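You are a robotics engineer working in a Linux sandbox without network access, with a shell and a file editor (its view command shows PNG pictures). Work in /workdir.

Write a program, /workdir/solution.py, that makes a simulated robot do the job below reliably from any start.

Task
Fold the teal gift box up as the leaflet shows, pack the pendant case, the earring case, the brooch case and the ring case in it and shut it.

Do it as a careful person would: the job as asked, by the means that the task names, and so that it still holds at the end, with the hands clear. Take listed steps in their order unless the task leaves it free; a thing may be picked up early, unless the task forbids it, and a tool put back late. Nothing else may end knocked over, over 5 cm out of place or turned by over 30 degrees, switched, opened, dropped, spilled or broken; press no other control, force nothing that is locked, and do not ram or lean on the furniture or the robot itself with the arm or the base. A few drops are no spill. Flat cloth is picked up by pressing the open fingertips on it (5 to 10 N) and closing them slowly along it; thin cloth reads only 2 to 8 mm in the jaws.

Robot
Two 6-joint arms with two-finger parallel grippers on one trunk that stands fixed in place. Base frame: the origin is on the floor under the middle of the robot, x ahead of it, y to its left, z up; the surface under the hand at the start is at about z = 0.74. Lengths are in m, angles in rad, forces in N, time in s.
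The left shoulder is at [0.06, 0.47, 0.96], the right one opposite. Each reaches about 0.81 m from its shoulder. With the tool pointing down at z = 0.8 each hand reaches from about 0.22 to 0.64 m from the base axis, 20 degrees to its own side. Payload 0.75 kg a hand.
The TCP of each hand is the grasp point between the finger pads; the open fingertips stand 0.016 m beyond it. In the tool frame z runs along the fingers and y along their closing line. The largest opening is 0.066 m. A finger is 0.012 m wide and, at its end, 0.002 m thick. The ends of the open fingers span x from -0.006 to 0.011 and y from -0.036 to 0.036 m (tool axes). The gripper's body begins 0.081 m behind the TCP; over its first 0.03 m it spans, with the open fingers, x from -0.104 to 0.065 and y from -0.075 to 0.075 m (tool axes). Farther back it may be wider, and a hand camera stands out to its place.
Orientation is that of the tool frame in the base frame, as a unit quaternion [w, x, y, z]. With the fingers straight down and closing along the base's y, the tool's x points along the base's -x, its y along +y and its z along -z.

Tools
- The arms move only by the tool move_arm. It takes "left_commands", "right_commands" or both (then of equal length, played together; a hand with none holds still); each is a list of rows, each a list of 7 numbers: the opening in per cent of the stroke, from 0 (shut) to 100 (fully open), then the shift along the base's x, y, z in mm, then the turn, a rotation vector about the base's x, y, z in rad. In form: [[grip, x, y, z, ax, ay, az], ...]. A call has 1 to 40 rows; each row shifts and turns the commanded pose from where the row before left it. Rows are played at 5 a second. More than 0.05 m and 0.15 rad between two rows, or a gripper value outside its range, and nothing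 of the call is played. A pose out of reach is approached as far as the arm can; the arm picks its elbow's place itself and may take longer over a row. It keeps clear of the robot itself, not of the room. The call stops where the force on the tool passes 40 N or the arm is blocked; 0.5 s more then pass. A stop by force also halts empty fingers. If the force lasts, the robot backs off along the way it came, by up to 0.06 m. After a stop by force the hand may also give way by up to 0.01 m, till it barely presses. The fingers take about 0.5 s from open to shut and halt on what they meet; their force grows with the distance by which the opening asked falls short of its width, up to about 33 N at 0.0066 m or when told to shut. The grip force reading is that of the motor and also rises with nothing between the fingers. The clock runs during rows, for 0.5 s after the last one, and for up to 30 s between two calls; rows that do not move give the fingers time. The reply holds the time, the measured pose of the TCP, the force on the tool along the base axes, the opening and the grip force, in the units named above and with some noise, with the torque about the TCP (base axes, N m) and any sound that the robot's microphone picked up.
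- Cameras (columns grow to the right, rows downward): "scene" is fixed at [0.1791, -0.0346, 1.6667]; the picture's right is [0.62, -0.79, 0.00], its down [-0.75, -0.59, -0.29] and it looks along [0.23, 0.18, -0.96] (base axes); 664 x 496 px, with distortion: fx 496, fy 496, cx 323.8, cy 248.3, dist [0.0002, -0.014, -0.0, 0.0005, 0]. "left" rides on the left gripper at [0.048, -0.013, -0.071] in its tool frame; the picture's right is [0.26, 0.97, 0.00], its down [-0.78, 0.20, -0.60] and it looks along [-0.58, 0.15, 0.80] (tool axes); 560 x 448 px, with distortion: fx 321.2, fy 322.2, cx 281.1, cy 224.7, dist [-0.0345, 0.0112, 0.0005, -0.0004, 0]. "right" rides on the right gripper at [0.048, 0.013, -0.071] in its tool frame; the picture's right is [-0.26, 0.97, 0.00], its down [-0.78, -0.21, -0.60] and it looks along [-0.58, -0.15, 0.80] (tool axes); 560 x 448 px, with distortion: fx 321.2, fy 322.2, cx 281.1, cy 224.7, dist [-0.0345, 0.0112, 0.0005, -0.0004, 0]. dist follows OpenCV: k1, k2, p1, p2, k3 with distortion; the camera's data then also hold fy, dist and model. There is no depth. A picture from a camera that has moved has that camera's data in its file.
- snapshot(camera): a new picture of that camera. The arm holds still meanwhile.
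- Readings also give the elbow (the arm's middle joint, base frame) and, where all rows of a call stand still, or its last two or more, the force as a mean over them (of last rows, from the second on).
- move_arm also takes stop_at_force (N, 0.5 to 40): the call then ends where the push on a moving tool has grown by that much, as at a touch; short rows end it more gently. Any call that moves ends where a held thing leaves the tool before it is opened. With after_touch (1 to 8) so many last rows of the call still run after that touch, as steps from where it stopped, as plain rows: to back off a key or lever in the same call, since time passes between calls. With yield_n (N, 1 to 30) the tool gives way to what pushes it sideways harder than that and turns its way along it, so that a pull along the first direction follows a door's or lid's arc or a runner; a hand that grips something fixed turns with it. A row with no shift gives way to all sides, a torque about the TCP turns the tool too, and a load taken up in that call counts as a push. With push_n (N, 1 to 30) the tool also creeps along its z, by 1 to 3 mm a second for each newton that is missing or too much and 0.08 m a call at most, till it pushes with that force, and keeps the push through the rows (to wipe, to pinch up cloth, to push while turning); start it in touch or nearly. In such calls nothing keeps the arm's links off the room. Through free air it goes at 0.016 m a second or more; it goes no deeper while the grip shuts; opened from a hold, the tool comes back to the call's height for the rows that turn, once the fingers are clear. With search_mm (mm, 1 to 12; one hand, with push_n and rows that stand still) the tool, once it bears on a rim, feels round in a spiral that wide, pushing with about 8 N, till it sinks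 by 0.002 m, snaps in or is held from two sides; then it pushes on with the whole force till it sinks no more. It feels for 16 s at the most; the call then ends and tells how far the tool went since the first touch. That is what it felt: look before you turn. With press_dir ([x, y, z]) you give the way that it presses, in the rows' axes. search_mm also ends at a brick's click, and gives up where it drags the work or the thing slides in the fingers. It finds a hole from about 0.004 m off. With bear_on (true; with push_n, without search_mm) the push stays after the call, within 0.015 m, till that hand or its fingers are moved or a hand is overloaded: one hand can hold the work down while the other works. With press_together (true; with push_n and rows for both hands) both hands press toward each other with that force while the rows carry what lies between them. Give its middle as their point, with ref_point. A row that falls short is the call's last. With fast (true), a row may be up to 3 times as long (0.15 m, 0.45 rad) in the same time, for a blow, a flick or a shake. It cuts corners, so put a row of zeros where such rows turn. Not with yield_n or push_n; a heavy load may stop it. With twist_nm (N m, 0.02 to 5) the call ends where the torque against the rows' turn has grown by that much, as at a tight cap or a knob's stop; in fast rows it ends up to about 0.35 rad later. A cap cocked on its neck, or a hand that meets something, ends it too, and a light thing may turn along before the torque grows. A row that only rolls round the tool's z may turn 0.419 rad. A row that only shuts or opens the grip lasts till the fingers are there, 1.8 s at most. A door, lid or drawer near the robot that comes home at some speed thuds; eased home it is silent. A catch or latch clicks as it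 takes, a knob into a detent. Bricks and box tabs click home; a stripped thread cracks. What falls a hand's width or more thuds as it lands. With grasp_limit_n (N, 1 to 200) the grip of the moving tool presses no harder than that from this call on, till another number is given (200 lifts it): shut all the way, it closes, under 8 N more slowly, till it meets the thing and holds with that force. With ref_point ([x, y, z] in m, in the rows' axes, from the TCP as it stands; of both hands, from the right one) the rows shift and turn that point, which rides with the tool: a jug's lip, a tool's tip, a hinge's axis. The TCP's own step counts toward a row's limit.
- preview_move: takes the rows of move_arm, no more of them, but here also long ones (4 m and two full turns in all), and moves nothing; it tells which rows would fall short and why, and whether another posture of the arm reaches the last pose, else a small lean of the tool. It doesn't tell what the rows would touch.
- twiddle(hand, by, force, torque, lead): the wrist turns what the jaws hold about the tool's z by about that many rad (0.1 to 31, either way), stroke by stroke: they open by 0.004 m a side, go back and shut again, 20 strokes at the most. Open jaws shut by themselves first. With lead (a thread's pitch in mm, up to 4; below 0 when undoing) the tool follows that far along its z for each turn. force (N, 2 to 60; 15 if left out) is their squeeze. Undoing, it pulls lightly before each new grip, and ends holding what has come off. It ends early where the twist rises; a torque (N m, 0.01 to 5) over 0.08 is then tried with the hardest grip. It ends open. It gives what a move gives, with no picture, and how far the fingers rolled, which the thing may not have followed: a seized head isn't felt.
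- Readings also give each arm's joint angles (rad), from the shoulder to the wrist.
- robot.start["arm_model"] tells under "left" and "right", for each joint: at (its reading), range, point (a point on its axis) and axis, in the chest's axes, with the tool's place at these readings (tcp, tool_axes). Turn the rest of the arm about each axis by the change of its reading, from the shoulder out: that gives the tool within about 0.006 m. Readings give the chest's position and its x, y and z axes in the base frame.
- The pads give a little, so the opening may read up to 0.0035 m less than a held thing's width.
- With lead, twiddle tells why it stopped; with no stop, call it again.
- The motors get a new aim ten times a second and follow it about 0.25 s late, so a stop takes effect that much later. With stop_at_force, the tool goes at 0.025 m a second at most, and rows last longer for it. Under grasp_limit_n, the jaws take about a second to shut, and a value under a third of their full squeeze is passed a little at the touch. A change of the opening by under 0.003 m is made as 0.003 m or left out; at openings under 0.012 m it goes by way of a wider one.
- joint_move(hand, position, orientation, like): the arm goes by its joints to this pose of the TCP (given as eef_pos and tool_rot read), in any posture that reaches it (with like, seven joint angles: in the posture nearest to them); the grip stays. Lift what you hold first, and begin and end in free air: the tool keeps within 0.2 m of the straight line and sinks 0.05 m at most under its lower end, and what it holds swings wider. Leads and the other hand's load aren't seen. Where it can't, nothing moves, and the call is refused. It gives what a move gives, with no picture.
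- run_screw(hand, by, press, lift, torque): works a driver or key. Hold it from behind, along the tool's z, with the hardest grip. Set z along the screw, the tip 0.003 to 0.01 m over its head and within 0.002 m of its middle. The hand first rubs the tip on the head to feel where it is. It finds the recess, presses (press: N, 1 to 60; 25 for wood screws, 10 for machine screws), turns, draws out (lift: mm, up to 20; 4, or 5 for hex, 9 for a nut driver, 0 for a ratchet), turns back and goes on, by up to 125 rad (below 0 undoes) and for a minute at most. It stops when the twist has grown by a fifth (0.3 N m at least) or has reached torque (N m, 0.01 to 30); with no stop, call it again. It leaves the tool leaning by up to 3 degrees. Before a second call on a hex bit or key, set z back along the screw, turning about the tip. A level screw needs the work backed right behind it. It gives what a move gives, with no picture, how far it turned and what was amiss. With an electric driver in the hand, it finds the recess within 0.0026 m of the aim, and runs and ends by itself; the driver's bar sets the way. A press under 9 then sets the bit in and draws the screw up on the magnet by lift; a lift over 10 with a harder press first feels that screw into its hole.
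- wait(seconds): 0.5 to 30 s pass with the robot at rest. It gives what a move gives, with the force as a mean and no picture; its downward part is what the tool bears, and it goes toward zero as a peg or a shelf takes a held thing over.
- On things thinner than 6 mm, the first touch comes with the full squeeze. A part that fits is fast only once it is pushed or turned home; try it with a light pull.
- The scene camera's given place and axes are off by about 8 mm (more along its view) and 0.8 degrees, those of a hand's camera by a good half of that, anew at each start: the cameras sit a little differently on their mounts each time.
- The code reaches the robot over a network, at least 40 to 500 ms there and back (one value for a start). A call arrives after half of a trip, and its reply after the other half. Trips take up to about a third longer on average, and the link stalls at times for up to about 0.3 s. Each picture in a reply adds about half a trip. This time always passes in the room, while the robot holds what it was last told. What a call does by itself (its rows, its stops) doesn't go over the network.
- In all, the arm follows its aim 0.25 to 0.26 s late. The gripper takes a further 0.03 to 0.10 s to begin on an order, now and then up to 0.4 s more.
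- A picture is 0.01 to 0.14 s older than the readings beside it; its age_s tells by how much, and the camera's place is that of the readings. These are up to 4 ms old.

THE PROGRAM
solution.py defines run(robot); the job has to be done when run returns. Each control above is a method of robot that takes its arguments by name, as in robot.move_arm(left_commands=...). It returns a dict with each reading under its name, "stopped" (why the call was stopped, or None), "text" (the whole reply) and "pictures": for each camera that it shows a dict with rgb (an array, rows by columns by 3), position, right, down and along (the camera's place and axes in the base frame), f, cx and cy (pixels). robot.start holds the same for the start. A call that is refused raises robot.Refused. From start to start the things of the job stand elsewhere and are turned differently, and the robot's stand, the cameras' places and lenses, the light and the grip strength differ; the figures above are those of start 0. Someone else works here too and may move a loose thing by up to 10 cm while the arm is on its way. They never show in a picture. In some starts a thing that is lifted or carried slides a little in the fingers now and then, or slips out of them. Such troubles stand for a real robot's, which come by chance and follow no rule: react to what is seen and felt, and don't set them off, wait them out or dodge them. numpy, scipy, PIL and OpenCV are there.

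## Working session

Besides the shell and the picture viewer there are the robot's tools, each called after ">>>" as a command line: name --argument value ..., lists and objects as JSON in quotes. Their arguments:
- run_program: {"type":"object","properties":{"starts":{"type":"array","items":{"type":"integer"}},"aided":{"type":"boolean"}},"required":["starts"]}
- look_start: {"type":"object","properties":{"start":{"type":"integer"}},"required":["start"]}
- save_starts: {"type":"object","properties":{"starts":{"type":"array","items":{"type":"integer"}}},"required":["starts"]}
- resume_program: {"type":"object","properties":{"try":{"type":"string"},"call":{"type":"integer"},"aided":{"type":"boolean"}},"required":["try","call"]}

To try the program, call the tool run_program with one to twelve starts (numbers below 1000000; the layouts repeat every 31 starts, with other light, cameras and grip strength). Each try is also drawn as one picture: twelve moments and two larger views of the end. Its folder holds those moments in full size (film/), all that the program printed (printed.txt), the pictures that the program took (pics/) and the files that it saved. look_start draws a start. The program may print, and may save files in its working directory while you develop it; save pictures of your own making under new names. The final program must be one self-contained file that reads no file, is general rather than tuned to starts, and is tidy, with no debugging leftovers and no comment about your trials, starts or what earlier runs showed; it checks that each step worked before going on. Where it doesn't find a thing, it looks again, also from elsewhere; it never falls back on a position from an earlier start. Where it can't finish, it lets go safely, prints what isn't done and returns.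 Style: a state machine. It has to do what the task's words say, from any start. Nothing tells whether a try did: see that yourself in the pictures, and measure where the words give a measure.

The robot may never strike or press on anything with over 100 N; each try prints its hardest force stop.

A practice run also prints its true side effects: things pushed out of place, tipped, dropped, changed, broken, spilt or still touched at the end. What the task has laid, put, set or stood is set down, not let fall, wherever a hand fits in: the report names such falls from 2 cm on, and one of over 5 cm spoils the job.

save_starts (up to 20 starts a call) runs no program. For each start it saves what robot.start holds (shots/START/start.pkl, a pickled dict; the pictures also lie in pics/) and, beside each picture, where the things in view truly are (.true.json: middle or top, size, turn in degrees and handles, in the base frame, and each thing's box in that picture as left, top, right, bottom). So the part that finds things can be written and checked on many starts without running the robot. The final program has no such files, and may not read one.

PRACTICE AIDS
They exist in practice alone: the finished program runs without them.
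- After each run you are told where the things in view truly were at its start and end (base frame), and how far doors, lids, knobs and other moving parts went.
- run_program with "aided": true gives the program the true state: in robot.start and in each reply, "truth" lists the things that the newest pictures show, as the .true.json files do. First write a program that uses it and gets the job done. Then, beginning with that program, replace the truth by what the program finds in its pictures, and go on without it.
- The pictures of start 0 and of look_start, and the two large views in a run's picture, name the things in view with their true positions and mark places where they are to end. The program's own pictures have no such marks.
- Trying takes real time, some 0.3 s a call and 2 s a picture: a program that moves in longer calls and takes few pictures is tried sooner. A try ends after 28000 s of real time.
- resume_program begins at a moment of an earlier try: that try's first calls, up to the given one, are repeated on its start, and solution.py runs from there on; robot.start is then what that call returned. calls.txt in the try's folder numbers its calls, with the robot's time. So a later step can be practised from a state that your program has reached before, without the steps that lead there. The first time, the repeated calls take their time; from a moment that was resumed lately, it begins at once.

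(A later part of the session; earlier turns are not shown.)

```bash
cd /workdir; for s in 10 11 16 19 20 22 23 24 13 17 21; do echo "== $s"; grep -E "PLAN.*(front up|inner)|TROUBLE|GIVE" runs/077_start$s/log.txt | grep -v "lift" | cut -c1-210 | awk '{k=$0; sub(/^ *[0-9]+ PLAN [0-9]+s /,"",k); print}' | head -16; done
```

```text
== 10
236 PLAN 2s fold the front up right 0.34 [1.396, 0.03, 0.384, 0.0, -1.0] [([44, 40, 19], [0.0, 0.0, 0.0])]  
255 PLAN 2s crease the inner wall left 0.09 [0.0, 0.0, -1.0] [([98, 53, 42], [-0.049, 0.698, 0.0, -1.0])] 9 [408.1 133.6 -99.6]
257 PLAN 2s crease the inner wall left 0.09 [0.0, 0.0, -1.0] [([98, 53, 42], [-0.049, 0.698, 0.0, -1.0])] 9 [407.9 133.8 -99.7]
266 PLAN 1s crease the inner wall left 0.25 [0.0, 0.0, -1.0] [([98, 53, 42], [-0.049, 0.698, 0.0, -1.0])]  
281 TROUBLE the box is not to be seen
293 PLAN 1s crease the inner wall left 0.16 [0.0, 0.0, -1.0] [([109, 53, 39], [-0.049, 0.698, 0.0, -1.0])]  
321 PLAN 4s fold the inner wall down right 0.10 [-0.015, 0.559, -0.262, -1.0] [([-93, 4, 41], [0.0, 0.0, 0.0, 1.0]), ([-71, -58, 62], [0.785, -2.094, 3.142])] 4 [392.2  96.  -68.4]
323 PLAN 4s fold the inner wall down right 0.10 [-0.015, 0.559, -0.262, -1.0] [([-93, 4, 41], [0.0, 0.0, 0.0, 1.0]), ([-71, -58, 62], [0.785, -2.094, 3.142])] 4 [392.4  96.4 -68.4]
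332 PLAN 1s fold the inner wall down right 0.17 [-0.015, 0.559, -0.262, -1.0] [([-92, 4, 41], [0.0, 0.0, 0.0, 1.0]), ([-71, -58, 62], [0.785, -2.356, 3.142])]  
364 PLAN 1s fold the inner wall down left 0.20 [0.015, 0.559, 0.262, -1.0] [([100, -2, 43], [0.0, 0.698, 0.384, -1.0]), ([77, -53, 56], [0.96, -0.524, 1.571])]  
381 TROUBLE the left hand was stopped: stopped in row 14 (left hand): the force on the tool passed its limit at 43 N (the readings are from after the stop); the commanded pose is now the measured one
398 TROUBLE no hand finds a way to fold the inner wall down
414 TROUBLE no hand finds a way to fold the inner wall down
422 TROUBLE no hand finds a way to fold the inner wall down
430 TROUBLE no hand finds a way to fold the inner wall down
438 GIVE UP no hand finds a way to fold the inner wall down
== 11
224 PLAN 1s fold the front up right 0.24 [1.396, -0.03, 0.384, 0.0, -1.0] [([-36, 40, 19], [0.0, 0.0, 0.0])]  
245 PLAN 2s crease the inner wall left 0.15 [0.0, 0.0, -1.0] [([100, 53, 42], [-0.049, 0.698, 0.0, -1.0])] 6 [404.2 130.2 -93.8]
247 PLAN 2s crease the inner wall left 0.15 [0.0, 0.0, -1.0] [([100, 53, 42], [-0.049, 0.698, 0.0, -1.0])] 6 [404.2 130.2 -93.8]
256 PLAN 1s crease the inner wall left 0.25 [0.0, 0.0, -1.0] [([99, 53, 42], [-0.049, 0.698, 0.0, -1.0])]  
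274 TROUBLE the left hand was stopped: out of reach
286 PLAN 2s crease the inner wall left 0.17 [0.0, 0.0, 1.0] [([58, 94, 19], [0.384, 1.571, 1.571])] 9 [ 327.6  188.  -183.3]
288 PLAN 2s crease the inner wall left 0.17 [0.0, 0.0, 1.0] [([58, 94, 19], [0.384, 1.571, 1.571])] 9 [ 327.5  188.  -183.3]
297 PLAN 1s crease the inner wall left 0.34 [0.0, 0.0, 1.0] [([58, 94, 19], [0.384, 1.571, 1.571])]  
316 PLAN 9s fold the inner wall down right -0.01 [-0.03, 0.559, -0.262, 1.0] [([-94, 10, 40], [0.0, 0.0, 0.384, 1.0]), ([-80, -57, 56], [0.96, -2.356, 4.712])] 12 [386.   79.5 -82.4]
318 PLAN 9s fold the inner wall down right -0.01 [-0.03, 0.559, -0.262, 1.0] [([-94, 10, 40], [0.0, 0.0, 0.384, 1.0]), ([-80, -57, 56], [0.96, -2.356, 4.712])] 12 [386.   79.5 -82.4]
327 PLAN 1s fold the inner wall down right 0.22 [-0.03, 0.559, -0.262, 1.0] [([-93, 10, 40], [0.0, 0.0, 0.384, 1.0]), ([-80, -57, 56], [0.96, -2.356, 4.712])]  
359 PLAN 2s fold the inner wall down left 0.15 [0.03, 0.559, 0.262, -1.0] [([101, -4, 41], [0.0, 0.349, 0.0, 1.0]), ([80, -61, 56], [0.96, -1.047, 1.571])]  
376 TROUBLE the left hand was stopped: stopped in row 16 (left hand): the force on the tool passed its limit at 43 N (the readings are from after the stop); the commanded pose is now the measured one
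388 PLAN 1s fold the inner wall down right 0.11 [-0.03, 0.559, -0.262, 1.0] [([-95, 29, 41], [0.025, 0.0, 0.0, 1.0]), ([-72, -62, 61], [0.96, -1.833, 3.142])]  
419 PLAN 2s fold the inner wall down left 0.10 [0.03, 0.559, 0.0, -1.0] [([104, 4, 41], [0.0, 0.698, 0.0, -1.0]), ([73, -61, 61], [0.96, -1.047, 3.142])]  
455 PLAN 7s fold the inner wall down right 0.18 [-0.03, 0.559, 0.0, -1.0] [([-93, 2, 44], [0.0, 0.0, 0.384, -1.0]), ([-71, -58, 62], [0.785, -2.094, 3.142])] 2 [400.2  69.4 -64.7]
== 16
245 PLAN 2s fold the front up right 0.33 [1.396, 0.03, 0.384, 0.0, -1.0] [([44, 40, 19], [0.0, 0.0, 0.0])]  
272 PLAN 2s crease the inner wall left 0.16 [0.0, 0.0, -1.0] [([99, 53, 42], [-0.049, 0.698, 0.0, -1.0])] 8 [348.9 100.4 -86.6]
274 PLAN 2s crease the inner wall left 0.16 [0.0, 0.0, -1.0] [([99, 53, 42], [-0.049, 0.698, 0.0, -1.0])] 8 [348.9 100.4 -86.7]
283 PLAN 2s crease the inner wall left 0.27 [0.0, 0.0, -1.0] [([98, 53, 42], [-0.049, 0.698, 0.0, -1.0])] 1 [364.7 103.3 -86. ]
285 PLAN 2s crease the inner wall left 0.27 [0.0, 0.0, -1.0] [([98, 53, 42], [-0.049, 0.698, 0.0, -1.0])] 1 [364.7 103.4 -86. ]
294 PLAN 1s crease the inner wall left 0.29 [0.0, 0.0, -1.0] [([98, 53, 42], [-0.049, 0.698, 0.0, -1.0])]  
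308 TROUBLE the left arm was stopped on its way: out of reach
320 PLAN 2s crease the inner wall left 0.17 [0.0, 0.0, -1.0] [([108, 53, 39], [-0.049, 0.698, 0.0, -1.0])] 3 [405.7 164.2 -96.1]
322 PLAN 2s crease the inner wall left 0.17 [0.0, 0.0, -1.0] [([108, 53, 39], [-0.049, 0.698, 0.0, -1.0])] 3 [405.7 164.4 -96. ]
331 PLAN 1s crease the inner wall left 0.22 [0.0, 0.0, -1.0] [([108, 53, 39], [-0.049, 0.698, 0.0, -1.0])]  
346 TROUBLE the box is not to be seen
358 PLAN 2s crease the inner wall left 0.11 [0.0, 0.0, 1.0] [([63, 100, 16], [0.75, 1.047, 1.571])] 7 [ 388.4  268.4 -165.3]
360 PLAN 2s crease the inner wall left 0.11 [0.0, 0.0, 1.0] [([63, 100, 16], [0.75, 1.047, 1.571])] 7 [ 388.4  268.5 -165.3]
369 PLAN 1s crease the inner wall left 0.23 [0.0, 0.0, 1.0] [([63, 100, 16], [0.75, 1.047, 1.571])]  
390 PLAN 6s fold the inner wall down right -0.02 [-0.03, 0.559, -0.262, 1.0] [([-93, 10, 41], [0.0, 0.0, 0.384, 1.0]), ([-77, -53, 56], [0.96, -2.618, 4.712])] 11 [370.9 105.2 -95. ]
392 PLAN 6s fold the inner wall down right -0.02 [-0.03, 0.559, -0.262, 1.0] [([-93, 10, 41], [0.0, 0.0, 0.384, 1.0]), ([-77, -53, 56], [0.96, -2.618, 4.712])] 11 [371.  105.2 -94.9]
== 19
312 PLAN 1s fold the front up right 0.16 [1.396, 0.03, 0.559, 0.262, -1.0] [([44, 40, 19], [0.0, 0.0, 0.0])]  
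332 PLAN 3s crease the inner wall left 0.05 [0.0, 0.0, -1.0] [([95, 53, 42], [-0.049, 0.698, 0.0, -1.0])] 9 [364.6 170.5 -90.1]
334 PLAN 2s crease the inner wall left 0.03 [0.0, 0.0, -1.0] [([95, 53, 42], [-0.049, 0.698, 0.0, -1.0])] 9 [364.5 185.5 -90.1]
343 PLAN 1s crease the inner wall left 0.19 [0.0, 0.0, -1.0] [([95, 53, 42], [-0.049, 0.698, 0.0, -1.0])]  
358 TROUBLE the box has moved
370 PLAN 1s crease the inner wall left 0.11 [0.0, 0.0, -1.0] [([107, 53, 40], [-0.049, 0.698, 0.0, -1.0])]  
402 PLAN 6s fold the inner wall down right -0.02 [-0.03, 0.559, -0.524, -1.0] [([-92, 4, 41], [0.0, 0.0, 0.0, 1.0]), ([-72, -59, 62], [0.785, -1.833, 3.142])] 3 [385.8 181.2 -78.4]
404 PLAN 7s fold the inner wall down right -0.02 [-0.03, 0.559, -0.524, -1.0] [([-92, 4, 41], [0.0, 0.0, 0.0, 1.0]), ([-72, -59, 62], [0.785, -1.833, 3.142])] 3 [385.8 181.1 -78.4]
413 PLAN 1s fold the inner wall down right 0.03 [-0.03, 0.559, -0.524, -1.0] [([-92, 4, 41], [0.0, 0.0, 0.0, 1.0]), ([-72, -59, 62], [0.785, -1.833, 3.142])]  
479 PLAN 5s fold the inner wall down left 0.03 [0.03, 0.559, 0.0, -1.0] [([105, -4, 40], [0.0, 0.698, 0.0, 1.0]), ([73, -61, 61], [0.96, -1.047, 3.142])]  
494 TROUBLE the box is not to be seen
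506 PLAN 9s fold the inner wall down right 0.01 [-0.03, 0.559, -0.524, 1.0] [([-93, -4, 41], [0.0, 0.0, 0.0, -1.0]), ([-76, -52, 56], [0.785, -2.618, 4.712])] 2 [372.8 182.3 -88.8]
508 PLAN 9s fold the inner wall down right 0.01 [-0.03, 0.559, -0.524, 1.0] [([-93, -4, 41], [0.0, 0.0, 0.0, -1.0]), ([-76, -52, 56], [0.785, -2.618, 4.712])] 2 [372.9 182.3 -88.8]
517 PLAN 8s fold the inner wall down right 0.02 [-0.03, 0.559, -0.524, 1.0] [([-93, 4, 41], [0.0, 0.0, 0.0, 1.0]), ([-75, -59, 56], [0.785, -2.618, 0.0])] 1 [398.4 173.1 -98.7]
519 PLAN 9s fold the inner wall down right -0.07 [-0.03, 0.559, -0.524, 1.0] [([-93, -4, 41], [0.0, 0.0, 0.0, -1.0]), ([-76, -52, 56], [0.785, -2.618, 4.712])] 1 [368.4 188.2 -78.7]
528 TROUBLE no hand finds a way to fold the inner wall down
== 20
214 PLAN 1s fold the front up right 0.24 [1.396, -0.03, 0.384, 0.0, -1.0] [([-36, 40, 19], [0.0, 0.0, 0.0])]  
233 PLAN 2s crease the inner wall left 0.12 [0.0, 0.0, -1.0] [([98, 53, 42], [-0.049, 0.698, 0.0, -1.0])] 6 [406.9 129.9 -91.9]
235 PLAN 2s crease the inner wall left 0.12 [0.0, 0.0, -1.0] [([98, 53, 42], [-0.049, 0.698, 0.0, -1.0])] 6 [406.9 129.9 -91.9]
244 PLAN 1s crease the inner wall left 0.22 [0.0, 0.0, -1.0] [([97, 53, 42], [-0.049, 0.698, 0.0, -1.0])]  
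259 TROUBLE the box is not to be seen
271 PLAN 1s crease the inner wall left 0.16 [0.0, 0.0, -1.0] [([105, 53, 41], [-0.049, 0.698, 0.0, -1.0])]  
303 PLAN 2s fold the inner wall down right 0.06 [-0.03, 0.559, -0.524, 1.0] [([-92, 4, 41], [0.0, 0.0, 0.0, 1.0]), ([-75, -59, 56], [0.785, -2.618, 0.0])]  
362 TROUBLE the fingers missed the wall
374 PLAN 2s fold the inner wall down left 0.05 [0.03, 0.559, 0.0, -1.0] [([99, -4, 42], [0.0, 0.698, 0.0, 1.0]), ([73, -61, 61], [0.96, -1.047, 3.142])]  
407 TROUBLE the right arm was stopped on its way: stopped in row 38 (right hand): the force on the tool passed its limit at 40 N (the readings are from after the stop) (hand on the other arm); the commanded pos
408 TROUBLE it found no way there; nothing moved
409 TROUBLE it found no way there; nothing moved
410 TROUBLE it found no way there; nothing moved
411 GIVE UP it found no way there; nothing moved
== 22
262 PLAN 3s fold the front up right 0.12 [1.396, 0.03, 0.559, 0.262, -1.0] [([0, 44, 19], [0.0, 0.0, 1.571])] 3 [387.1 225.    8.6]
264 PLAN 3s fold the front up right 0.12 [1.396, 0.03, 0.559, 0.262, -1.0] [([0, 44, 19], [0.0, 0.0, 1.571])] 3 [387.2 225.    8.6]
273 PLAN 2s fold the front up right 0.18 [1.396, 0.03, 0.559, 0.262, -1.0] [([0, 44, 19], [0.0, 0.0, 1.571])]  
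295 PLAN 3s crease the inner wall left -0.01 [0.0, 0.0, -1.0] [([102, 53, 41], [-0.049, 0.698, 0.0, -1.0])] 11 [401.  179.7 -91.5]
297 PLAN 3s crease the inner wall left -0.01 [0.0, 0.0, -1.0] [([102, 53, 41], [-0.049, 0.698, 0.0, -1.0])] 11 [401.1 179.8 -91.4]
306 PLAN 1s crease the inner wall left 0.19 [0.0, 0.0, -1.0] [([101, 53, 41], [-0.049, 0.698, 0.0, -1.0])]  
320 TROUBLE the box is not to be seen
332 PLAN 1s crease the inner wall left 0.09 [0.0, 0.0, -1.0] [([110, 45, 38], [-0.049, 0.698, 0.0, 1.0])]  
344 TROUBLE the box is not to be seen
356 PLAN 3s crease the inner wall left 0.02 [0.03, -0.262, -1.0] [([111, 29, 38], [-0.025, 0.698, 0.0, -1.0])]  
382 TROUBLE no hand finds a way to fold the inner wall down
390 TROUBLE no hand finds a way to fold the inner wall down
398 TROUBLE no hand finds a way to fold the inner wall down
408 TROUBLE no hand finds a way to fold the inner wall down
418 GIVE UP no hand finds a way to fold the inner wall down
== 23
231 PLAN 1s fold the front up left 0.24 [1.396, 0.0, 0.559, 0.524, 1.0] [([98, 4, 42], [0.0, 0.349, 0.0, -1.0])]  
258 PLAN 1s fold the front up left 0.22 [1.396, 0.0, 0.384, 0.524, 1.0] [([104, 2, 43], [0.0, 0.349, -0.384, 1.0])]  
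287 PLAN 1s crease the inner wall left 0.23 [0.0, 0.524, 1.0] [([66, 94, 19], [0.384, 0.0, 1.571])]  
308 PLAN 5s fold the inner wall down right 0.18 [-0.03, 0.559, -0.262, 1.0] [([-93, 29, 41], [0.025, 0.0, 0.0, 1.0]), ([-77, -53, 56], [0.96, -2.618, 4.712])] 4 [385.3  57.  -92.7]
310 PLAN 5s fold the inner wall down right 0.18 [-0.03, 0.559, -0.262, 1.0] [([-93, 29, 41], [0.025, 0.0, 0.0, 1.0]), ([-77, -53, 56], [0.96, -2.618, 4.712])] 4 [385.4  57.1 -92.7]
319 PLAN 2s fold the inner wall down right 0.24 [-0.03, 0.559, -0.262, 1.0] [([-93, 29, 41], [0.025, 0.0, 0.0, 1.0]), ([-77, -53, 56], [0.96, -2.618, 4.712])]  
331 TROUBLE the right arm was stopped on its way: out of reach
343 PLAN 2s fold the inner wall down right 0.18 [-0.03, 0.559, -0.262, 1.0] [([-94, 10, 40], [0.0, 0.0, 0.384, 1.0]), ([-80, -61, 56], [0.96, -2.094, 4.712])]  
373 PLAN 1s fold the inner wall down left 0.12 [0.03, 0.559, 0.0, -1.0] [([102, 29, 41], [-0.025, 0.349, 0.0, -1.0]), ([72, -60, 61], [0.96, -0.785, 3.142])]  
391 TROUBLE the left hand was stopped: stopped in row 15 (left hand): the force on the tool passed its limit at 46 N (the readings are from after the stop); the commanded pose is now the measured one
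403 PLAN 2s fold the inner wall down right 0.10 [-0.03, 0.559, -0.262, 1.0] [([-97, 2, 43], [0.0, 0.0, 0.384, -1.0]), ([-80, -64, 56], [0.96, -1.833, 4.712])]  
419 TROUBLE the right hand was stopped: stopped in row 20 (right hand): the force on the tool passed its limit at 41 N (the readings are from after the stop); the commanded pose is now the measured one
431 PLAN 2s fold the inner wall down right 0.05 [-0.03, 0.559, -0.524, 1.0] [([-94, -4, 41], [0.0, 0.0, 0.0, -1.0]), ([-65, -65, 57], [0.785, -1.571, 4.712])]  
431 GIVE UP it did not work to fold the inner wall down
== 24
253 PLAN 4s fold the front up right 0.32 [1.396, -0.03, 0.384, 0.0, -1.0] [([-36, 40, 19], [0.0, 0.0, 0.0])] 3 [422.4  80.9 -60.6]
255 PLAN 4s fold the front up right 0.32 [1.396, -0.03, 0.384, 0.0, -1.0] [([-36, 40, 19], [0.0, 0.0, 0.0])] 3 [422.4  80.9 -60.6]
264 PLAN 2s fold the front up right 0.37 [1.396, -0.03, 0.384, 0.0, -1.0] [([-36, 40, 19], [0.0, 0.0, 0.0])]  
283 PLAN 1s crease the inner wall left 0.16 [0.0, 0.262, -1.0] [([100, -59, 41], [0.049, 0.698, 0.384, 1.0])]  
297 TROUBLE the box is not to be seen
309 PLAN 1s crease the inner wall left 0.19 [0.0, 0.262, -1.0] [([111, -27, 40], [0.025, 0.698, 0.384, -1.0])]  
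338 PLAN 2s fold the inner wall down right 0.13 [-0.03, 0.559, -0.262, -1.0] [([-94, 4, 41], [0.0, 0.0, 0.0, 1.0]), ([-74, -61, 57], [0.785, -2.356, 1.571])]  
392 TROUBLE the fingers missed the wall
407 PLAN 2s fold the inner wall down left 0.10 [0.03, 0.559, 0.262, -1.0] [([98, -10, 41], [0.0, 0.698, 0.384, 1.0]), ([75, -63, 56], [0.96, -0.785, 4.712])]  
750 TROUBLE the box is not to be seen
772 TROUBLE the box is not to be seen
806 TROUBLE no hand finds a way to pack the ring case
813 TROUBLE no hand finds a way to pack the ring case
823 GIVE UP the box is not to be seen
== 13
 63 TROUBLE the left hand was stopped: stopped in row 15 (right hand): the force on the tool passed its limit at 40 N (the readings are from after the stop); the commanded pose is now the measured one
314 PLAN 2s fold the front up left 0.19 [1.396, 0.03, 0.384, 0.524, 1.0] [([92, -4, 43], [0.0, 0.349, 0.0, 1.0])]  
339 PLAN 1s fold the front up left 0.24 [1.396, -0.03, 0.384, 0.0, 1.0] [([100, 2, 44], [0.0, 0.349, -0.384, 1.0])]  
371 PLAN 1s crease the inner wall left 0.27 [0.0, 0.0, 1.0] [([102, 2, 43], [0.0, 0.349, -0.384, 1.0])]  
399 PLAN 2s fold the inner wall down left 0.22 [0.015, 0.559, 0.524, 1.0] [([105, -4, 40], [0.0, 0.349, 0.0, 1.0]), ([70, -56, 62], [0.785, -0.524, 3.142])]  
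458 TROUBLE the fingers missed the wall
472 PLAN 2s fold the inner wall down left 0.17 [0.015, 0.559, 0.524, 1.0] [([103, 4, 41], [0.0, 0.349, 0.0, -1.0]), ([74, -59, 57], [0.785, -0.524, 4.712])]  
505 PLAN 2s fold the inner wall down right 0.13 [-0.03, 0.559, -0.524, 1.0] [([-91, 4, 42], [0.0, 0.0, 0.0, 1.0]), ([-75, -59, 56], [0.785, -2.618, 0.0])]  
776 TROUBLE the fingers missed the pendant case
918 TROUBLE the left hand cannot reach [0.4 0.1 0.8]
== 17
144 TROUBLE the box has moved
236 TROUBLE the left hand was stopped: stopped in row 21 (left hand): the held thing left the tool; the commanded pose is now the measured one
329 PLAN 2s fold the front up right 0.26 [1.396, -0.03, 0.384, 0.0, -1.0] [([-36, 40, 19], [0.0, 0.0, 0.0])]  
347 PLAN 3s crease the inner wall left 0.01 [0.0, 0.0, 1.0] [([62, 94, 21], [0.75, 1.571, 3.142])] 15 [ 318.9  248.6 -176.8]
349 PLAN 3s crease the inner wall left 0.01 [0.0, 0.0, 1.0] [([62, 94, 21], [0.75, 1.571, 3.142])] 15 [ 318.8  248.4 -176.8]
358 PLAN 1s crease the inner wall left 0.28 [0.0, 0.0, 1.0] [([62, 94, 21], [0.75, 1.571, 3.142])]  
377 PLAN 9s fold the inner wall down left 0.02 [0.0, 0.559, 0.524, 1.0] [([95, 2, 44], [0.0, 0.698, -0.384, 1.0]), ([70, -56, 62], [0.785, -0.524, 3.142])] 6 [ 394.1  203.5 -115.8]
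379 PLAN 11s fold the inner wall down left 0.02 [0.0, 0.559, 0.524, 1.0] [([95, 2, 44], [0.0, 0.698, -0.384, 1.0]), ([70, -56, 62], [0.785, -0.524, 3.142])] 6 [ 394.1  203.5 -115.7]
388 PLAN 2s fold the inner wall down left 0.14 [0.0, 0.559, 0.524, 1.0] [([95, 2, 44], [0.0, 0.698, -0.384, 1.0]), ([76, -52, 56], [0.785, -0.524, 1.571])]  
404 TROUBLE the left hand was stopped: stopped in row 15 (left hand): the force on the tool passed its limit at 40 N (the readings are from after the stop); the commanded pose is now the measured one
416 PLAN 6s fold the inner wall down left 0.07 [0.03, 0.559, 0.524, 1.0] [([108, -2, 41], [0.0, 0.698, 0.384, -1.0]), ([70, -56, 62], [0.785, -0.524, 3.142])] 1 [ 395.6  209.2 -106.9]
418 PLAN 7s fold the inner wall down left 0.07 [0.03, 0.559, 0.524, 1.0] [([108, -2, 41], [0.0, 0.698, 0.384, -1.0]), ([70, -56, 62], [0.785, -0.524, 3.142])] 1 [ 395.6  209.3 -106.9]
427 PLAN 2s fold the inner wall down left 0.08 [0.03, 0.559, 0.524, 1.0] [([108, -2, 41], [0.0, 0.698, 0.384, -1.0]), ([70, -56, 62], [0.785, -0.524, 3.142])]  
444 TROUBLE the left hand was stopped: stopped in row 17 (left hand): the force on the tool passed its limit at 40 N (the readings are from after the stop); the commanded pose is now the measured one
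456 PLAN 7s fold the inner wall down right 0.03 [-0.03, 0.559, -0.524, 1.0] [([-94, 4, 41], [0.0, 0.0, 0.0, 1.0]), ([-76, -52, 56], [0.785, -2.618, 4.712])] 4 [381.6 157.7 -90.9]
458 PLAN 7s fold the inner wall down right 0.03 [-0.03, 0.559, -0.524, 1.0] [([-94, 4, 41], [0.0, 0.0, 0.0, 1.0]), ([-76, -52, 56], [0.785, -2.618, 4.712])] 4 [381.5 157.5 -90.9]
== 21
 63 TROUBLE the left hand was stopped: stopped in row 15 (right hand): the force on the tool passed its limit at 40 N (the readings are from after the stop); the commanded pose is now the measured one
266 TROUBLE the left hand was stopped: stopped in row 1 (left hand): the force on the tool passed its limit at 40 N (the readings are from after the stop); the commanded pose is now the measured one
296 PLAN 5s fold the front up right 0.31 [1.396, 0.0, 0.384, 0.0, -1.0] [([-40, 44, 19], [0.0, 0.0, 1.571])] 4 [434.   81.8 -55.6]
298 PLAN 5s fold the front up right 0.31 [1.396, 0.0, 0.384, 0.0, -1.0] [([-40, 44, 19], [0.0, 0.0, 1.571])] 4 [434.   82.  -55.6]
307 PLAN 2s fold the front up right 0.35 [1.396, 0.0, 0.384, 0.0, -1.0] [([-4, 43, 18], [0.384, 2.618, 0.0])]  
324 PLAN 2s crease the inner wall right 0.16 [0.0, 0.0, -1.0] [([3, 94, 18], [0.384, 1.047, 0.0])] 9 [336.7 -48.7   2.9]
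326 PLAN 2s crease the inner wall right 0.16 [0.0, 0.0, -1.0] [([3, 94, 18], [0.384, 1.047, 0.0])] 9 [336.6 -48.6   2.9]
335 PLAN 1s crease the inner wall right 0.32 [0.0, 0.0, -1.0] [([3, 94, 18], [0.384, 1.047, 0.0])]  
353 PLAN 5s fold the inner wall down right 0.16 [0.0, 0.559, -0.262, -1.0] [([-91, 10, 41], [0.0, 0.0, 0.384, 1.0]), ([-70, -56, 62], [0.785, -2.618, 3.142])] 4 [396.5  13.9 -27.8]
355 PLAN 6s fold the inner wall down right 0.16 [0.0, 0.559, -0.262, -1.0] [([-91, 10, 41], [0.0, 0.0, 0.384, 1.0]), ([-70, -56, 62], [0.785, -2.618, 3.142])] 4 [396.2  13.9 -27.7]
364 PLAN 1s fold the inner wall down left 0.06 [0.03, 0.559, 0.524, -1.0] [([91, 23, 44], [-0.025, 0.0, 0.384, -1.0]), ([74, -63, 56], [0.785, -1.047, 0.0])]  
378 TROUBLE the box is not to be seen
390 PLAN 2s fold the inner wall down right 0.24 [0.0, 0.559, -0.262, -1.0] [([-92, 10, 41], [0.0, 0.0, 0.384, 1.0]), ([-70, -56, 62], [0.785, -2.618, 3.142])]  
639 TROUBLE the pendant case has moved
654 TROUBLE the pendant case has moved
669 TROUBLE the pendant case has moved
```

```bash
cd /workdir; cat L LG; ./L 332 364 '077_start10' | cut -c1-190; echo; ./L 327 359 '077_start11' | cut -c1-190
```

```text
#!/bin/bash
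# L [from] [to] [run-glob]: full log of the last run, short lines
d=$(ls -d /workdir/runs/${3:-*} | tail -1)
awk -v a=${1:-0} -v b=${2:-9999} '{n=($1=="!")?$2+0:$1+0} (n>=a && n<=b) || $1=="END" || $1 !~ /^[0-9!]/' $d/log.txt | grep -v "== choose" | sed -E 's/ T [0-9]+ [-0-9]+ 74[12]//; s/ +/ /g' | cut -c1-${W:-170}
#!/bin/bash
# LG [run-glob] [from] [to]: condensed log
d=$(ls -d /workdir/runs/${1:-*} | tail -1)
awk -v a=${2:-0} -v b=${3:-9999} '($1+0>=a && $1+0<=b) || $1=="END" || $1 !~ /^[0-9!]/' $d/log.txt | grep -vE "== choose| case " | grep -vE "^ *[0-9]+   ([fh] |grip|both)" | grep -vE "look . ok [0-9/]+ [0-9.]+ B [-0-9]+ [-0-9]+ y[-0-9.]+   \|[^O]*$" | cut -c1-200
332 look l ok 179/196 0.98 B 394 95 y-67.9 | y-68 t0 fr 36 top 12 in 35 Ls 82 Rs 66 LF 87 RF 86 
332 PLAN 1s fold the inner wall down right 0.17 [-0.015, 0.559, -0.262, -1.0] [([-92, 4, 41], [0.0, 0.0, 0.0, 1.0]), ([-71, -58, 62], [0.785, -2.356, 3.142])] 
334 look l ok 102/104 0.99 B 394 95 y-68.0 | y-68 t0 fr 36 top 12? in 35 Ls 82 Rs 66 LF 87 RF 86 
340 f [36, 16, 30] l [-92 0 26] miss [0.7 0.4 0.4] F [0 0 2] w 21.2 | y-68 t0 fr 36 top 12? in 35 Ls 82 Rs 66 LF 87 RF 86
341 grip 18 l [-91 0 25] miss [ 0.9 0.1 -0.3] F [1 1 5] w 2.0 | y-68 t0 fr 36 top 12? in 35 Ls 88 Rs 66 LF 87 RF 86
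342 f [36, 16, 30] l [-91 0 25] miss [ 0.9 0.2 -0.3] F [ 3 1 17] w 2.0 | y-68 t0 fr 36 top 12? in 35 Ls 89 Rs 66 LF 87 RF 86
344 look r ok 62/62 0.98 B 392 99 y-68.3 | y-68 t0 fr 36 top 12? in 35 Ls 89 Rs 66 LF 87 RF 86 OFF [('Ls', 82, '89'), ('in', 29, '35')]
345 h [88, 22, 50] r [ 15 -58 47] miss [-0.5 -2.6 -2.1] F [ 7 -10 7] w 47.6 | y-68 t0 fr 92 top 12? in 50 Ls 89 Rs 69 LF 113 RF 104
347 h [88, 55, 122] r [ 12 -46 45] miss [-2.8 17.7 32.2] F [ 6 -3 21] w 28.8 | y-67 t0 fr 93 top 12? in 82 Ls 89 Rs 79 LF 150 RF 112
348 grip r [ 12 -48 45] miss [-3.3 15.3 31.9] F [ 7 -6 26] w 24.0 | y-67 t0 fr 93 top 12? in 87 Ls 90 Rs 82 LF 143 RF 111
349 grip r [ 11 -48 44] miss [-4. 15.5 30.8] F [ 2 1 24] w 29.2 | y-67 t0 fr 92 top 12? in 80 Ls 91 Rs 83 LF 143 RF 112
350 grip r [ 11 -48 44] miss [-4.3 15.5 30.7] F [ 6 -3 26] w 26.0 | y-67 t0 fr 92 top 12? in 91 Ls 91 Rs 83 LF 140 RF 111
351 grip r [ 10 -48 43] miss [-5. 15.4 29.8] F [ 1 1 22] w 32.0 | y-67 t0 fr 92 top 12? in 84 Ls 92 Rs 84 LF 140 RF 112
352 grip r [ 10 -48 43] miss [-5. 15.5 29.8] F [ 2 0 26] w 27.6 | y-67 t0 fr 92 top 12? in 96 Ls 92 Rs 84 LF 136 RF 110
353 grip r [ 10 -49 42] miss [-5.4 14.6 28.9] F [ 1 2 21] w 33.2 | y-67 t0 fr 92 top 12? in 88 Ls 92 Rs 83 LF 136 RF 102
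354 grip r [ 9 -49 42] miss [-5.6 14.9 28.8] F [ 3 -2 23] w 28.0 | y-67 t0 fr 92 top 12? in 100 Ls 92 Rs 83 LF 132 RF 105
355 grip r [ 9 -49 41] miss [-5.9 14.4 27.7] F [-1 4 19] w 33.6 | y-67 t0 fr 91 top 12? in 91 Ls 92 Rs 82 LF 131 RF 92
356 grip r [ 9 -49 41] miss [-6.1 14. 27.6] F [ 1 1 24] w 28.0 | y-67 t0 fr 91 top 12? in 104 Ls 92 Rs 82 LF 126 RF 96
357 grip r [ 8 -50 40] miss [-6.6 13.5 26.3] F [ 0 2 18] w 33.6 | y-67 t0 fr 90 top 12? in 95 Ls 92 Rs 82 LF 124 RF 90
358 f [36, 17, 29] r [ 20 -156 76] miss [-1.4 -0.5 0.5] F [-6 4 -3] w 46.8 | y-68 t0 fr 42 top 12? in 48 Ls 90 Rs 82 LF 93 RF 87
360 grip 200 l [-89 2 24] miss [-0.9 1.3 -1.1] F [0 1 1] w 20.8 | y-68 t0 fr 42 top 12? in 48 Ls 82 Rs 82 LF 93 RF 87
364 look r ok 215/256 0.96 B 393 104 y-67.4 fr 41 in 39 ['fr 42(39,23) in 36(9,9)'] | y-68 t0 fr 42 top 8 in 48 Ls 82 Rs 82 LF 93 RF 87 OFF [('top', 16, '8'), ('in', 39, 
364 PLAN 1s fold the inner wall down left 0.20 [0.015, 0.559, 0.262, -1.0] [([100, -2, 43], [0.0, 0.698, 0.384, -1.0]), ([77, -53, 56], [0.96, -0.524, 1.571])] 
END 443 {'crease the inner wall': 2, 'fold the inner wall down': 2} ['the box is not to be seen', 'the left hand was stopped: stopped in row 14 (left hand): the force on 

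327 look l ok 225/244 0.98 B 383 78 y-82.6 | y-83 t0 fr 35 top 16 in 35 Ls 81 Rs 65 LF 87 RF 84 OFF [('in', 41, '35')]
327 PLAN 1s fold the inner wall down right 0.22 [-0.03, 0.559, -0.262, 1.0] [([-93, 10, 40], [0.0, 0.0, 0.384, 1.0]), ([-80, -57, 56], [0.96, -2.356, 4.712])] 
329 look l ok 57/60 0.99 B 384 79 y-82.7 | y-83 t0 fr 35 top 16? in 35? Ls 81 Rs 65 LF 87 RF 84? 
335 f [36, 11, 41] l [-91 3 30] miss [2.2 2.8 3. ] F [0 0 1] w 20.5 | y-83 t0 fr 35 top 16? in 35? Ls 81 Rs 65 LF 87 RF 84?
336 grip 18 l [-91 2 30] miss [2.4 2.3 2.7] F [2 2 7] w 2.2 | y-83 t0 fr 35 top 16? in 35? Ls 89 Rs 65 LF 87 RF 84?
337 f [36, 11, 41] l [-91 2 30] miss [2.6 2.4 2.6] F [ 0 0 19] w 2.2 | y-83 t0 fr 35 top 16? in 35? Ls 89 Rs 65 LF 87 RF 84?
339 look r FAIL 77/139 0.93 B 384 79 y-82.7 | y-83 t0 fr 35 top 16 in 35 Ls 89 Rs 65? LF 87 RF 84 OFF [('Ls', 80, '89'), ('in', 41, '35')]
340 look s ok 359/447 0.92 B 382 82 y-83.5 | y-83 t0 fr 35 top 16 in 35 Ls 89 Rs 65? LF 87 RF 84 OFF [('Ls', 80, '89')]
341 h [88, 22, 50] r [ 29 -60 47] miss [-1.2 -4.3 -2.7] F [ 4 -7 7] w 48.0 | y-83 t0 fr 91 top 22 in 47 Ls 89 Rs 67 LF 96 RF 105
343 h [88, 55, 122] r [ 27 -47 46] miss [-3.1 16.5 32.6] F [13 -3 26] w 28.8 | y-82 t0 fr 93 top 23 in 72 Ls 89 Rs 78 LF 147 RF 117
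344 grip r [ 27 -50 45] miss [-3.5 13.1 32. ] F [14 -6 31] w 22.0 | y-82 t0 fr 92 top 23 in 77 Ls 89 Rs 82 LF 134 RF 117
345 grip r [ 25 -51 44] miss [-4.6 12.8 31.2] F [ 7 -2 25] w 26.7 | y-82 t0 fr 92 top 34 in 67 Ls 89 Rs 84 LF 136 RF 120
346 grip r [ 25 -52 43] miss [-4.8 11.7 29.9] F [11 -4 27] w 21.7 | y-82 t0 fr 92 top 21 in 88 Ls 90 Rs 87 LF 113 RF 115
347 grip r [ 25 -52 43] miss [-5.2 11.5 29.3] F [11 -2 28] w 28.2 | y-82 t0 fr 87 top 27 in 82 Ls 90 Rs 82 LF 92 RF 89
348 grip r [ 25 -55 35] miss [-5. 8.3 22.1] F [ 6 -1 22] w 17.7 | y-82 t0 fr 91 top 29 in 108 Ls 90 Rs 83 LF 93 RF 92
349 grip r [ 27 -56 23] miss [-2.6 7. 9.5] F [-4 5 10] w 23.2 | y-82 t0 fr 89 top 39 in 113 Ls 90 Rs 85 LF 92 RF 89
350 grip r [ 28 -59 20] miss [-2.1 4.2 7.1] F [-4 4 9] w 13.9 | y-83 t0 fr 90 top 45 in 121 Ls 89 Rs 86 LF 90 RF 90
351 grip r [ 31 -61 13] miss [ 0.9 2.7 -0.5] F [0 2 4] w 19.5 | y-83 t0 fr 91 top 44 in 123 Ls 89 Rs 86 LF 90 RF 90
352 grip r [ 31 -62 11] miss [ 1.3 1.3 -2.1] F [0 1 4] w 10.2 | y-83 t0 fr 91 top 51 in 124 Ls 89 Rs 87 LF 90 RF 90
353 grip r [ 32 -63 9] miss [ 2.1 0.8 -4. ] F [-3 4 4] w 16.4 | y-83 t0 fr 90 top 50 in 121 Ls 89 Rs 87 LF 90 RF 90
354 f [35, 14, 39] r [ 37 -154 75] miss [ 0.3 -1.6 -0.4] F [-6 3 -2] w 48.0 | y-83 t0 fr 54 top 25 in 70 Ls 89 Rs 87? LF 90 RF 85
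356 grip 200 l [-88 3 29] miss [1.4 3.1 2.2] F [ 0 -1 -1] w 21.1 | y-83 t0 fr 54 top 25 in 70 Ls 81 Rs 87? LF 90 RF 85
359 look r ok 179/192 0.94 B 383 82 y-82.8 fr 54 in 74 ['fr 57(19,0) in 66(4,0)'] | y-83 t0 fr 54 top 25 in 70 Ls 81 Rs 81? LF 90 RF 85 
359 PLAN 2s fold the inner wall down left 0.15 [0.03, 0.559, 0.262, -1.0] [([101, -4, 41], [0.0, 0.349, 0.0, 1.0]), ([80, -61, 56], [0.96, -1.047, 1.571])] 
END 471 {'crease the inner wall': 2, 'fold the inner wall down': 5} ['the left hand was stopped: out of reach', 'the left hand was stopped: stopped in row 16 (left hand):
```

```bash
cd /workdir; for f in runs/070_*/log.txt runs/077_*/log.txt; do awk -v f=$(echo $f | cut -c6-16) '/PLAN.*inner wall down/{p=$0; sub(/.*down /,"",p); p=substr(p,1,95)} / h \[88, 22/{a=$0; sub(/.*t[0-9]+ fr/,"fr",a)} / h \[88, 55/{b=$0; sub(/.*miss/,"",b); sub(/ F .*t[0-9]+ fr/," fr",b); print f, p; print "      ", a, " ->", b}' $f; done | sed -E 's/ +/ /g' | cut -c1-200
```

```text
070_start15 left 0.23 [0.03, 0.559, 0.262, -1.0] [([97, -7, 50], [0.785, -2.356, 0.0]), ([75, -59, 56], [0.
 fr 86 top 46 in 14 Ls 82 Rs 27 LF 89 RF 107 -> [-0.2 -1. 0.3] fr 91 top 54 in 15 Ls 82 Rs 27 LF 98 RF 118
070_start15 right 0.23 [-0.03, 0.559, -0.262, 1.0] [([-95, 5, 51], [0.785, -1.833, 0.0]), ([-75, -60, 56], 
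 fr 86 top 55 in 18 Ls 79 Rs 56 LF 93 RF 115 -> [ 4.6 2.3 -3.6] fr 90 top 64 in 114 Ls 87 Rs 58 LF 90 RF 129
070_start26 right 0.04 [-0.03, 0.559, -0.524, 1.0] [([-4, 51, 18], [0.384, 2.618, 0.0]), ([-72, -65, 58], [
 fr 91 top 15 in 64 Ls 85 Rs 85 LF 90 RF 90 -> [ 4.6 2.3 -3.8] fr 91 top 52 in 122 Ls 87 Rs 87 LF 90 RF 90
070_start34 left 0.04 [0.03, 0.559, 0.524, 1.0] [([91, -11, 53], [0.785, -1.833, 4.712]), ([75, -60, 56], [
 fr 91 top 20 in 51 Ls 80 Rs 87 LF 92 RF 90 -> [-1.7 3. -0.3] fr 91 top 51 in 122 Ls 87 Rs 88 LF 90 RF 90
070_start34 left 0.03 [0.03, 0.559, 0.524, 1.0] [([91, -11, 53], [0.785, -1.833, 4.712]), ([77, -53, 56], [
 fr 61 top 34 in 71 Ls 80 Rs 89 LF 88 RF 87 -> [ 1.1 1.8 -1. ] fr 74 top 16 in 108 Ls 92 Rs 92 LF 97 RF 97
070_start34 left 0.05 [0.03, 0.559, 0.524, 1.0] [([92, -4, 53], [0.785, -1.833, 1.571]), ([77, -53, 56], [0
 fr 64 top 29 in 71 Ls 80 Rs 92 LF 88? RF 89 -> [ 0.2 2.3 -2. ] fr 67 top 16 in 108 Ls 92 Rs 92 LF 88? RF 89
070_start35 left 0.13 [0.03, 0.559, 0.524, 1.0] [([94, -6, 51], [0.785, -2.094, 0.0]), ([70, -56, 62], [0.7
 fr 91 top 28 in 41 Ls 87 Rs 77 LF 90 RF 94 -> [-1.3 4.9 3.6] fr 91 top 52 in 122 Ls 87 Rs 86 LF 90 RF 90
070_start36 right 0.06 [-0.03, 0.559, -0.524, 1.0] [([-4, 51, 18], [0.384, 2.618, 0.0]), ([-72, -65, 58], [
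 fr 91 top 30 in 50 Ls 85 Rs 82 LF 91 RF 92 -> [ 4.9 0.4 -8.5] fr 91 top 55 in 121 Ls 87 Rs 87 LF 90 RF 90
070_start37 left 0.13 [0.0, 0.559, 0.524, 1.0] [([93, 37, 51], [0.785, -0.785, 0.0]), ([70, -56, 62], [0.78
 fr 91 top 27 in 49 Ls 83 Rs 81 LF 92 RF 93 -> [ 1.2 2.4 -2. ] fr 91 top 53 in 122 Ls 87 Rs 87 LF 90 RF 90
077_start10 right 0.17 [-0.015, 0.559, -0.262, -1.0] [([-92, 4, 41], [0.0, 0.0, 0.0, 1.0]), ([-71, -58, 62]
 fr 92 top 12? in 50 Ls 89 Rs 69 LF 113 RF 104 -> [-2.8 17.7 32.2] fr 93 top 12? in 82 Ls 89 Rs 79 LF 150 RF 112
077_start10 left 0.20 [0.015, 0.559, 0.262, -1.0] [([100, -2, 43], [0.0, 0.698, 0.384, -1.0]), ([77, -53, 5
 fr 92 top 14 in 61 Ls 82 Rs 46 LF 99 RF 121 -> [ 0.4 -0.3 0.4] fr 103 top 13 in 65 Ls 67 Rs 52 LF 140 RF 141
077_start11 right 0.22 [-0.03, 0.559, -0.262, 1.0] [([-93, 10, 40], [0.0, 0.0, 0.384, 1.0]), ([-80, -57, 56
 fr 91 top 22 in 47 Ls 89 Rs 67 LF 96 RF 105 -> [-3.1 16.5 32.6] fr 93 top 23 in 72 Ls 89 Rs 78 LF 147 RF 117
077_start11 left 0.15 [0.03, 0.559, 0.262, -1.0] [([101, -4, 41], [0.0, 0.349, 0.0, 1.0]), ([80, -61, 56], 
 fr 94 top 24 in 67 Ls 80 Rs 75 LF 120 RF 132 -> [1. 0.6 1.2] fr 90 top 25 in 66 Ls 78 Rs 72 LF 93 RF 126
077_start11 right 0.11 [-0.03, 0.559, -0.262, 1.0] [([-95, 29, 41], [0.025, 0.0, 0.0, 1.0]), ([-72, -62, 61
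 fr 88 top 26 in 69 Ls 88 Rs 75 LF 92? RF 118 -> [-3.9 15.2 28.5] fr 93 top 22 in 78 Ls 89 Rs 84 LF 92? RF 129
077_start11 left 0.10 [0.03, 0.559, 0.0, -1.0] [([104, 4, 41], [0.0, 0.698, 0.0, -1.0]), ([73, -61, 61], [0
 fr 43? top 24 in 63 Ls 80 Rs 37 LF 94? RF 85? -> [ 0. 0.1 -2.8] fr 43? top 14 in 110 Ls 92 Rs 34 LF 94? RF 85?
077_start13 left 0.22 [0.015, 0.559, 0.524, 1.0] [([105, -4, 40], [0.0, 0.349, 0.0, 1.0]), ([70, -56, 62], 
 fr 93 top 16 in 49 Ls 83 Rs 69 LF 114 RF 102 -> [ 0.4 20.9 33.2] fr 96 top 11 in 79 Ls 76 Rs 76 LF 120 RF 115
077_start13 left 0.17 [0.015, 0.559, 0.524, 1.0] [([103, 4, 41], [0.0, 0.349, 0.0, -1.0]), ([74, -59, 57], 
 fr 94 top 16 in 52 Ls 78 Rs 68 LF 114 RF 107 -> [ 4.2 16.7 33.4] fr 97 top 11 in 78 Ls 76 Rs 76 LF 123 RF 119
077_start13 right 0.13 [-0.03, 0.559, -0.524, 1.0] [([-91, 4, 42], [0.0, 0.0, 0.0, 1.0]), ([-75, -59, 56], 
 fr 88 top 17 in 63 Ls 89 Rs 71 LF 89 RF 97 -> [-5.4 -1.3 13.4] fr 91 top 42 in 124 Ls 90 Rs 86 LF 90 RF 90
077_start16 right 0.18 [-0.03, 0.559, -0.262, 1.0] [([-92, 10, 41], [0.0, 0.0, 0.384, 1.0]), ([-77, -53, 56
 fr 58 top 79 in 9 Ls 89 Rs 55 LF 87 RF 97 -> [-8.8 10. 30.7] fr 71 top 99 in 6 Ls 90 Rs 81 LF 92 RF 154
077_start16 left 0.09 [0.03, 0.559, 0.0, -1.0] [([108, 29, 39], [-0.025, 0.698, 0.0, -1.0]), ([73, -61, 61]
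 fr 76 top 75 in 10 Ls 82 Rs 44 LF 88 RF 122 -> [0.6 6.4 2.1] fr 88 top 99 in 58 Ls 91 Rs 41 LF 90 RF 148
077_start17 left 0.14 [0.0, 0.559, 0.524, 1.0] [([95, 2, 44], [0.0, 0.698, -0.384, 1.0]), ([76, -52, 56], [
 fr 91 top 25 in 47 Ls 84 Rs 44 LF 95 RF 120 -> [0.2 0.1 0.3] fr 98 top 26 in 59 Ls 74 Rs 48 LF 132 RF 143
077_start17 left 0.08 [0.03, 0.559, 0.524, 1.0] [([108, -2, 41], [0.0, 0.698, 0.384, -1.0]), ([70, -56, 62]
 fr 91 top 24 in 46 Ls 84 Rs 47 LF 100 RF 119 -> [0.4 0.9 1.9] fr 102 top 25 in 56 Ls 72 Rs 49 LF 144 RF 144
077_start17 right 0.11 [-0.03, 0.559, -0.524, 1.0] [([-98, 4, 40], [0.0, 0.0, 0.0, 1.0]), ([-76, -52, 56], 
 fr 92 top 23 in 49 Ls 89 Rs 71 LF 86? RF 103 -> [-7.7 13.4 30.2] fr 92 top 13 in 91 Ls 90 Rs 80 LF 86? RF 103
077_start19 right 0.03 [-0.03, 0.559, -0.524, -1.0] [([-92, 4, 41], [0.0, 0.0, 0.0, 1.0]), ([-72, -59, 62],
 fr 91 top 66 in 4 Ls 89 Rs 69 LF 90 RF 123 -> [-11.8 9.3 31.9] fr 91 top 89 in 2 Ls 90 Rs 92 LF 104 RF 146
077_start19 right 0.03 [-0.03, 0.559, -0.524, 1.0] [([-93, -4, 41], [0.0, 0.0, 0.0, -1.0]), ([-76, -52, 56]
 fr 91 top 68 in 2 Ls 89 Rs 58 LF 90 RF 127 -> [ 2.1 0.1 -4.6] fr 91 top 68 in 2 Ls 89 Rs 58 LF 90 RF 127
077_start20 right 0.06 [-0.03, 0.559, -0.524, 1.0] [([-92, 4, 41], [0.0, 0.0, 0.0, 1.0]), ([-75, -59, 56], 
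 fr 91 top 22 in 48 Ls 90 Rs 67 LF 96 RF 105 -> [-13.5 9.4 36.4] fr 92 top 30 in 61 Ls 90 Rs 76 LF 111 RF 115
077_start20 left 0.05 [0.03, 0.559, 0.0, -1.0] [([99, -4, 42], [0.0, 0.698, 0.0, 1.0]), ([73, -61, 61], [0.
 fr 78 top 64 in 38 Ls 82 Rs 41 LF 96 RF 133 -> [6.8 3.8 5.7] fr 88 top 91 in 69 Ls 89 Rs 41 LF 89 RF 145
077_start21 right 0.24 [0.0, 0.559, -0.262, -1.0] [([-92, 10, 41], [0.0, 0.0, 0.384, 1.0]), ([-70, -56, 62]
 fr 91 top 24 in 51 Ls 90 Rs 85? LF 90 RF 86? -> [ 0.2 1.5 -2.8] fr 91 top 54 in 121 Ls 90 Rs 85? LF 90 RF 86?
077_start23 right 0.18 [-0.03, 0.559, -0.262, 1.0] [([-94, 10, 40], [0.0, 0.0, 0.384, 1.0]), ([-80, -61, 56
 fr 91 top 26 in 45 Ls 88 Rs 71 LF 99 RF 103 -> [-4.5 16. 30.8] fr 93 top 17 in 84 Ls 92 Rs 80 LF 158 RF 106
077_start23 left 0.12 [0.03, 0.559, 0.0, -1.0] [([102, 29, 41], [-0.025, 0.349, 0.0, -1.0]), ([72, -60, 61]
 fr 88 top 17 in 64 Ls 81 Rs 69 LF 94 RF 102 -> [ 0.4 -0.1 0.9] fr 93 top 15 in 70 Ls 74 Rs 73 LF 106 RF 114
077_start23 right 0.10 [-0.03, 0.559, -0.262, 1.0] [([-97, 2, 43], [0.0, 0.0, 0.384, -1.0]), ([-80, -64, 56
 fr 92 top 19 in 61 Ls 88 Rs 71 LF 116 RF 107 -> [-0.7 0.3 0.7] fr 91 top 20 in 73 Ls 89 Rs 76 LF 103 RF 109
077_start24 right 0.13 [-0.03, 0.559, -0.262, -1.0] [([-94, 4, 41], [0.0, 0.0, 0.0, 1.0]), ([-74, -61, 57],
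 fr 92 top 23 in 48 Ls 89 Rs 67 LF 112 RF 107 -> [-5.5 13. 35.9] fr 93 top 37 in 54 Ls 90 Rs 79 LF 149 RF 121
077_start24 left 0.10 [0.03, 0.559, 0.262, -1.0] [([98, -10, 41], [0.0, 0.698, 0.384, 1.0]), ([75, -63, 56]
 fr 92 top 61 in 22 Ls 82 Rs 41 LF 105 RF 136 -> [-0.2 8.2 1.5] fr 88 top 94 in 65 Ls 90 Rs 40 LF 89 RF 146
```

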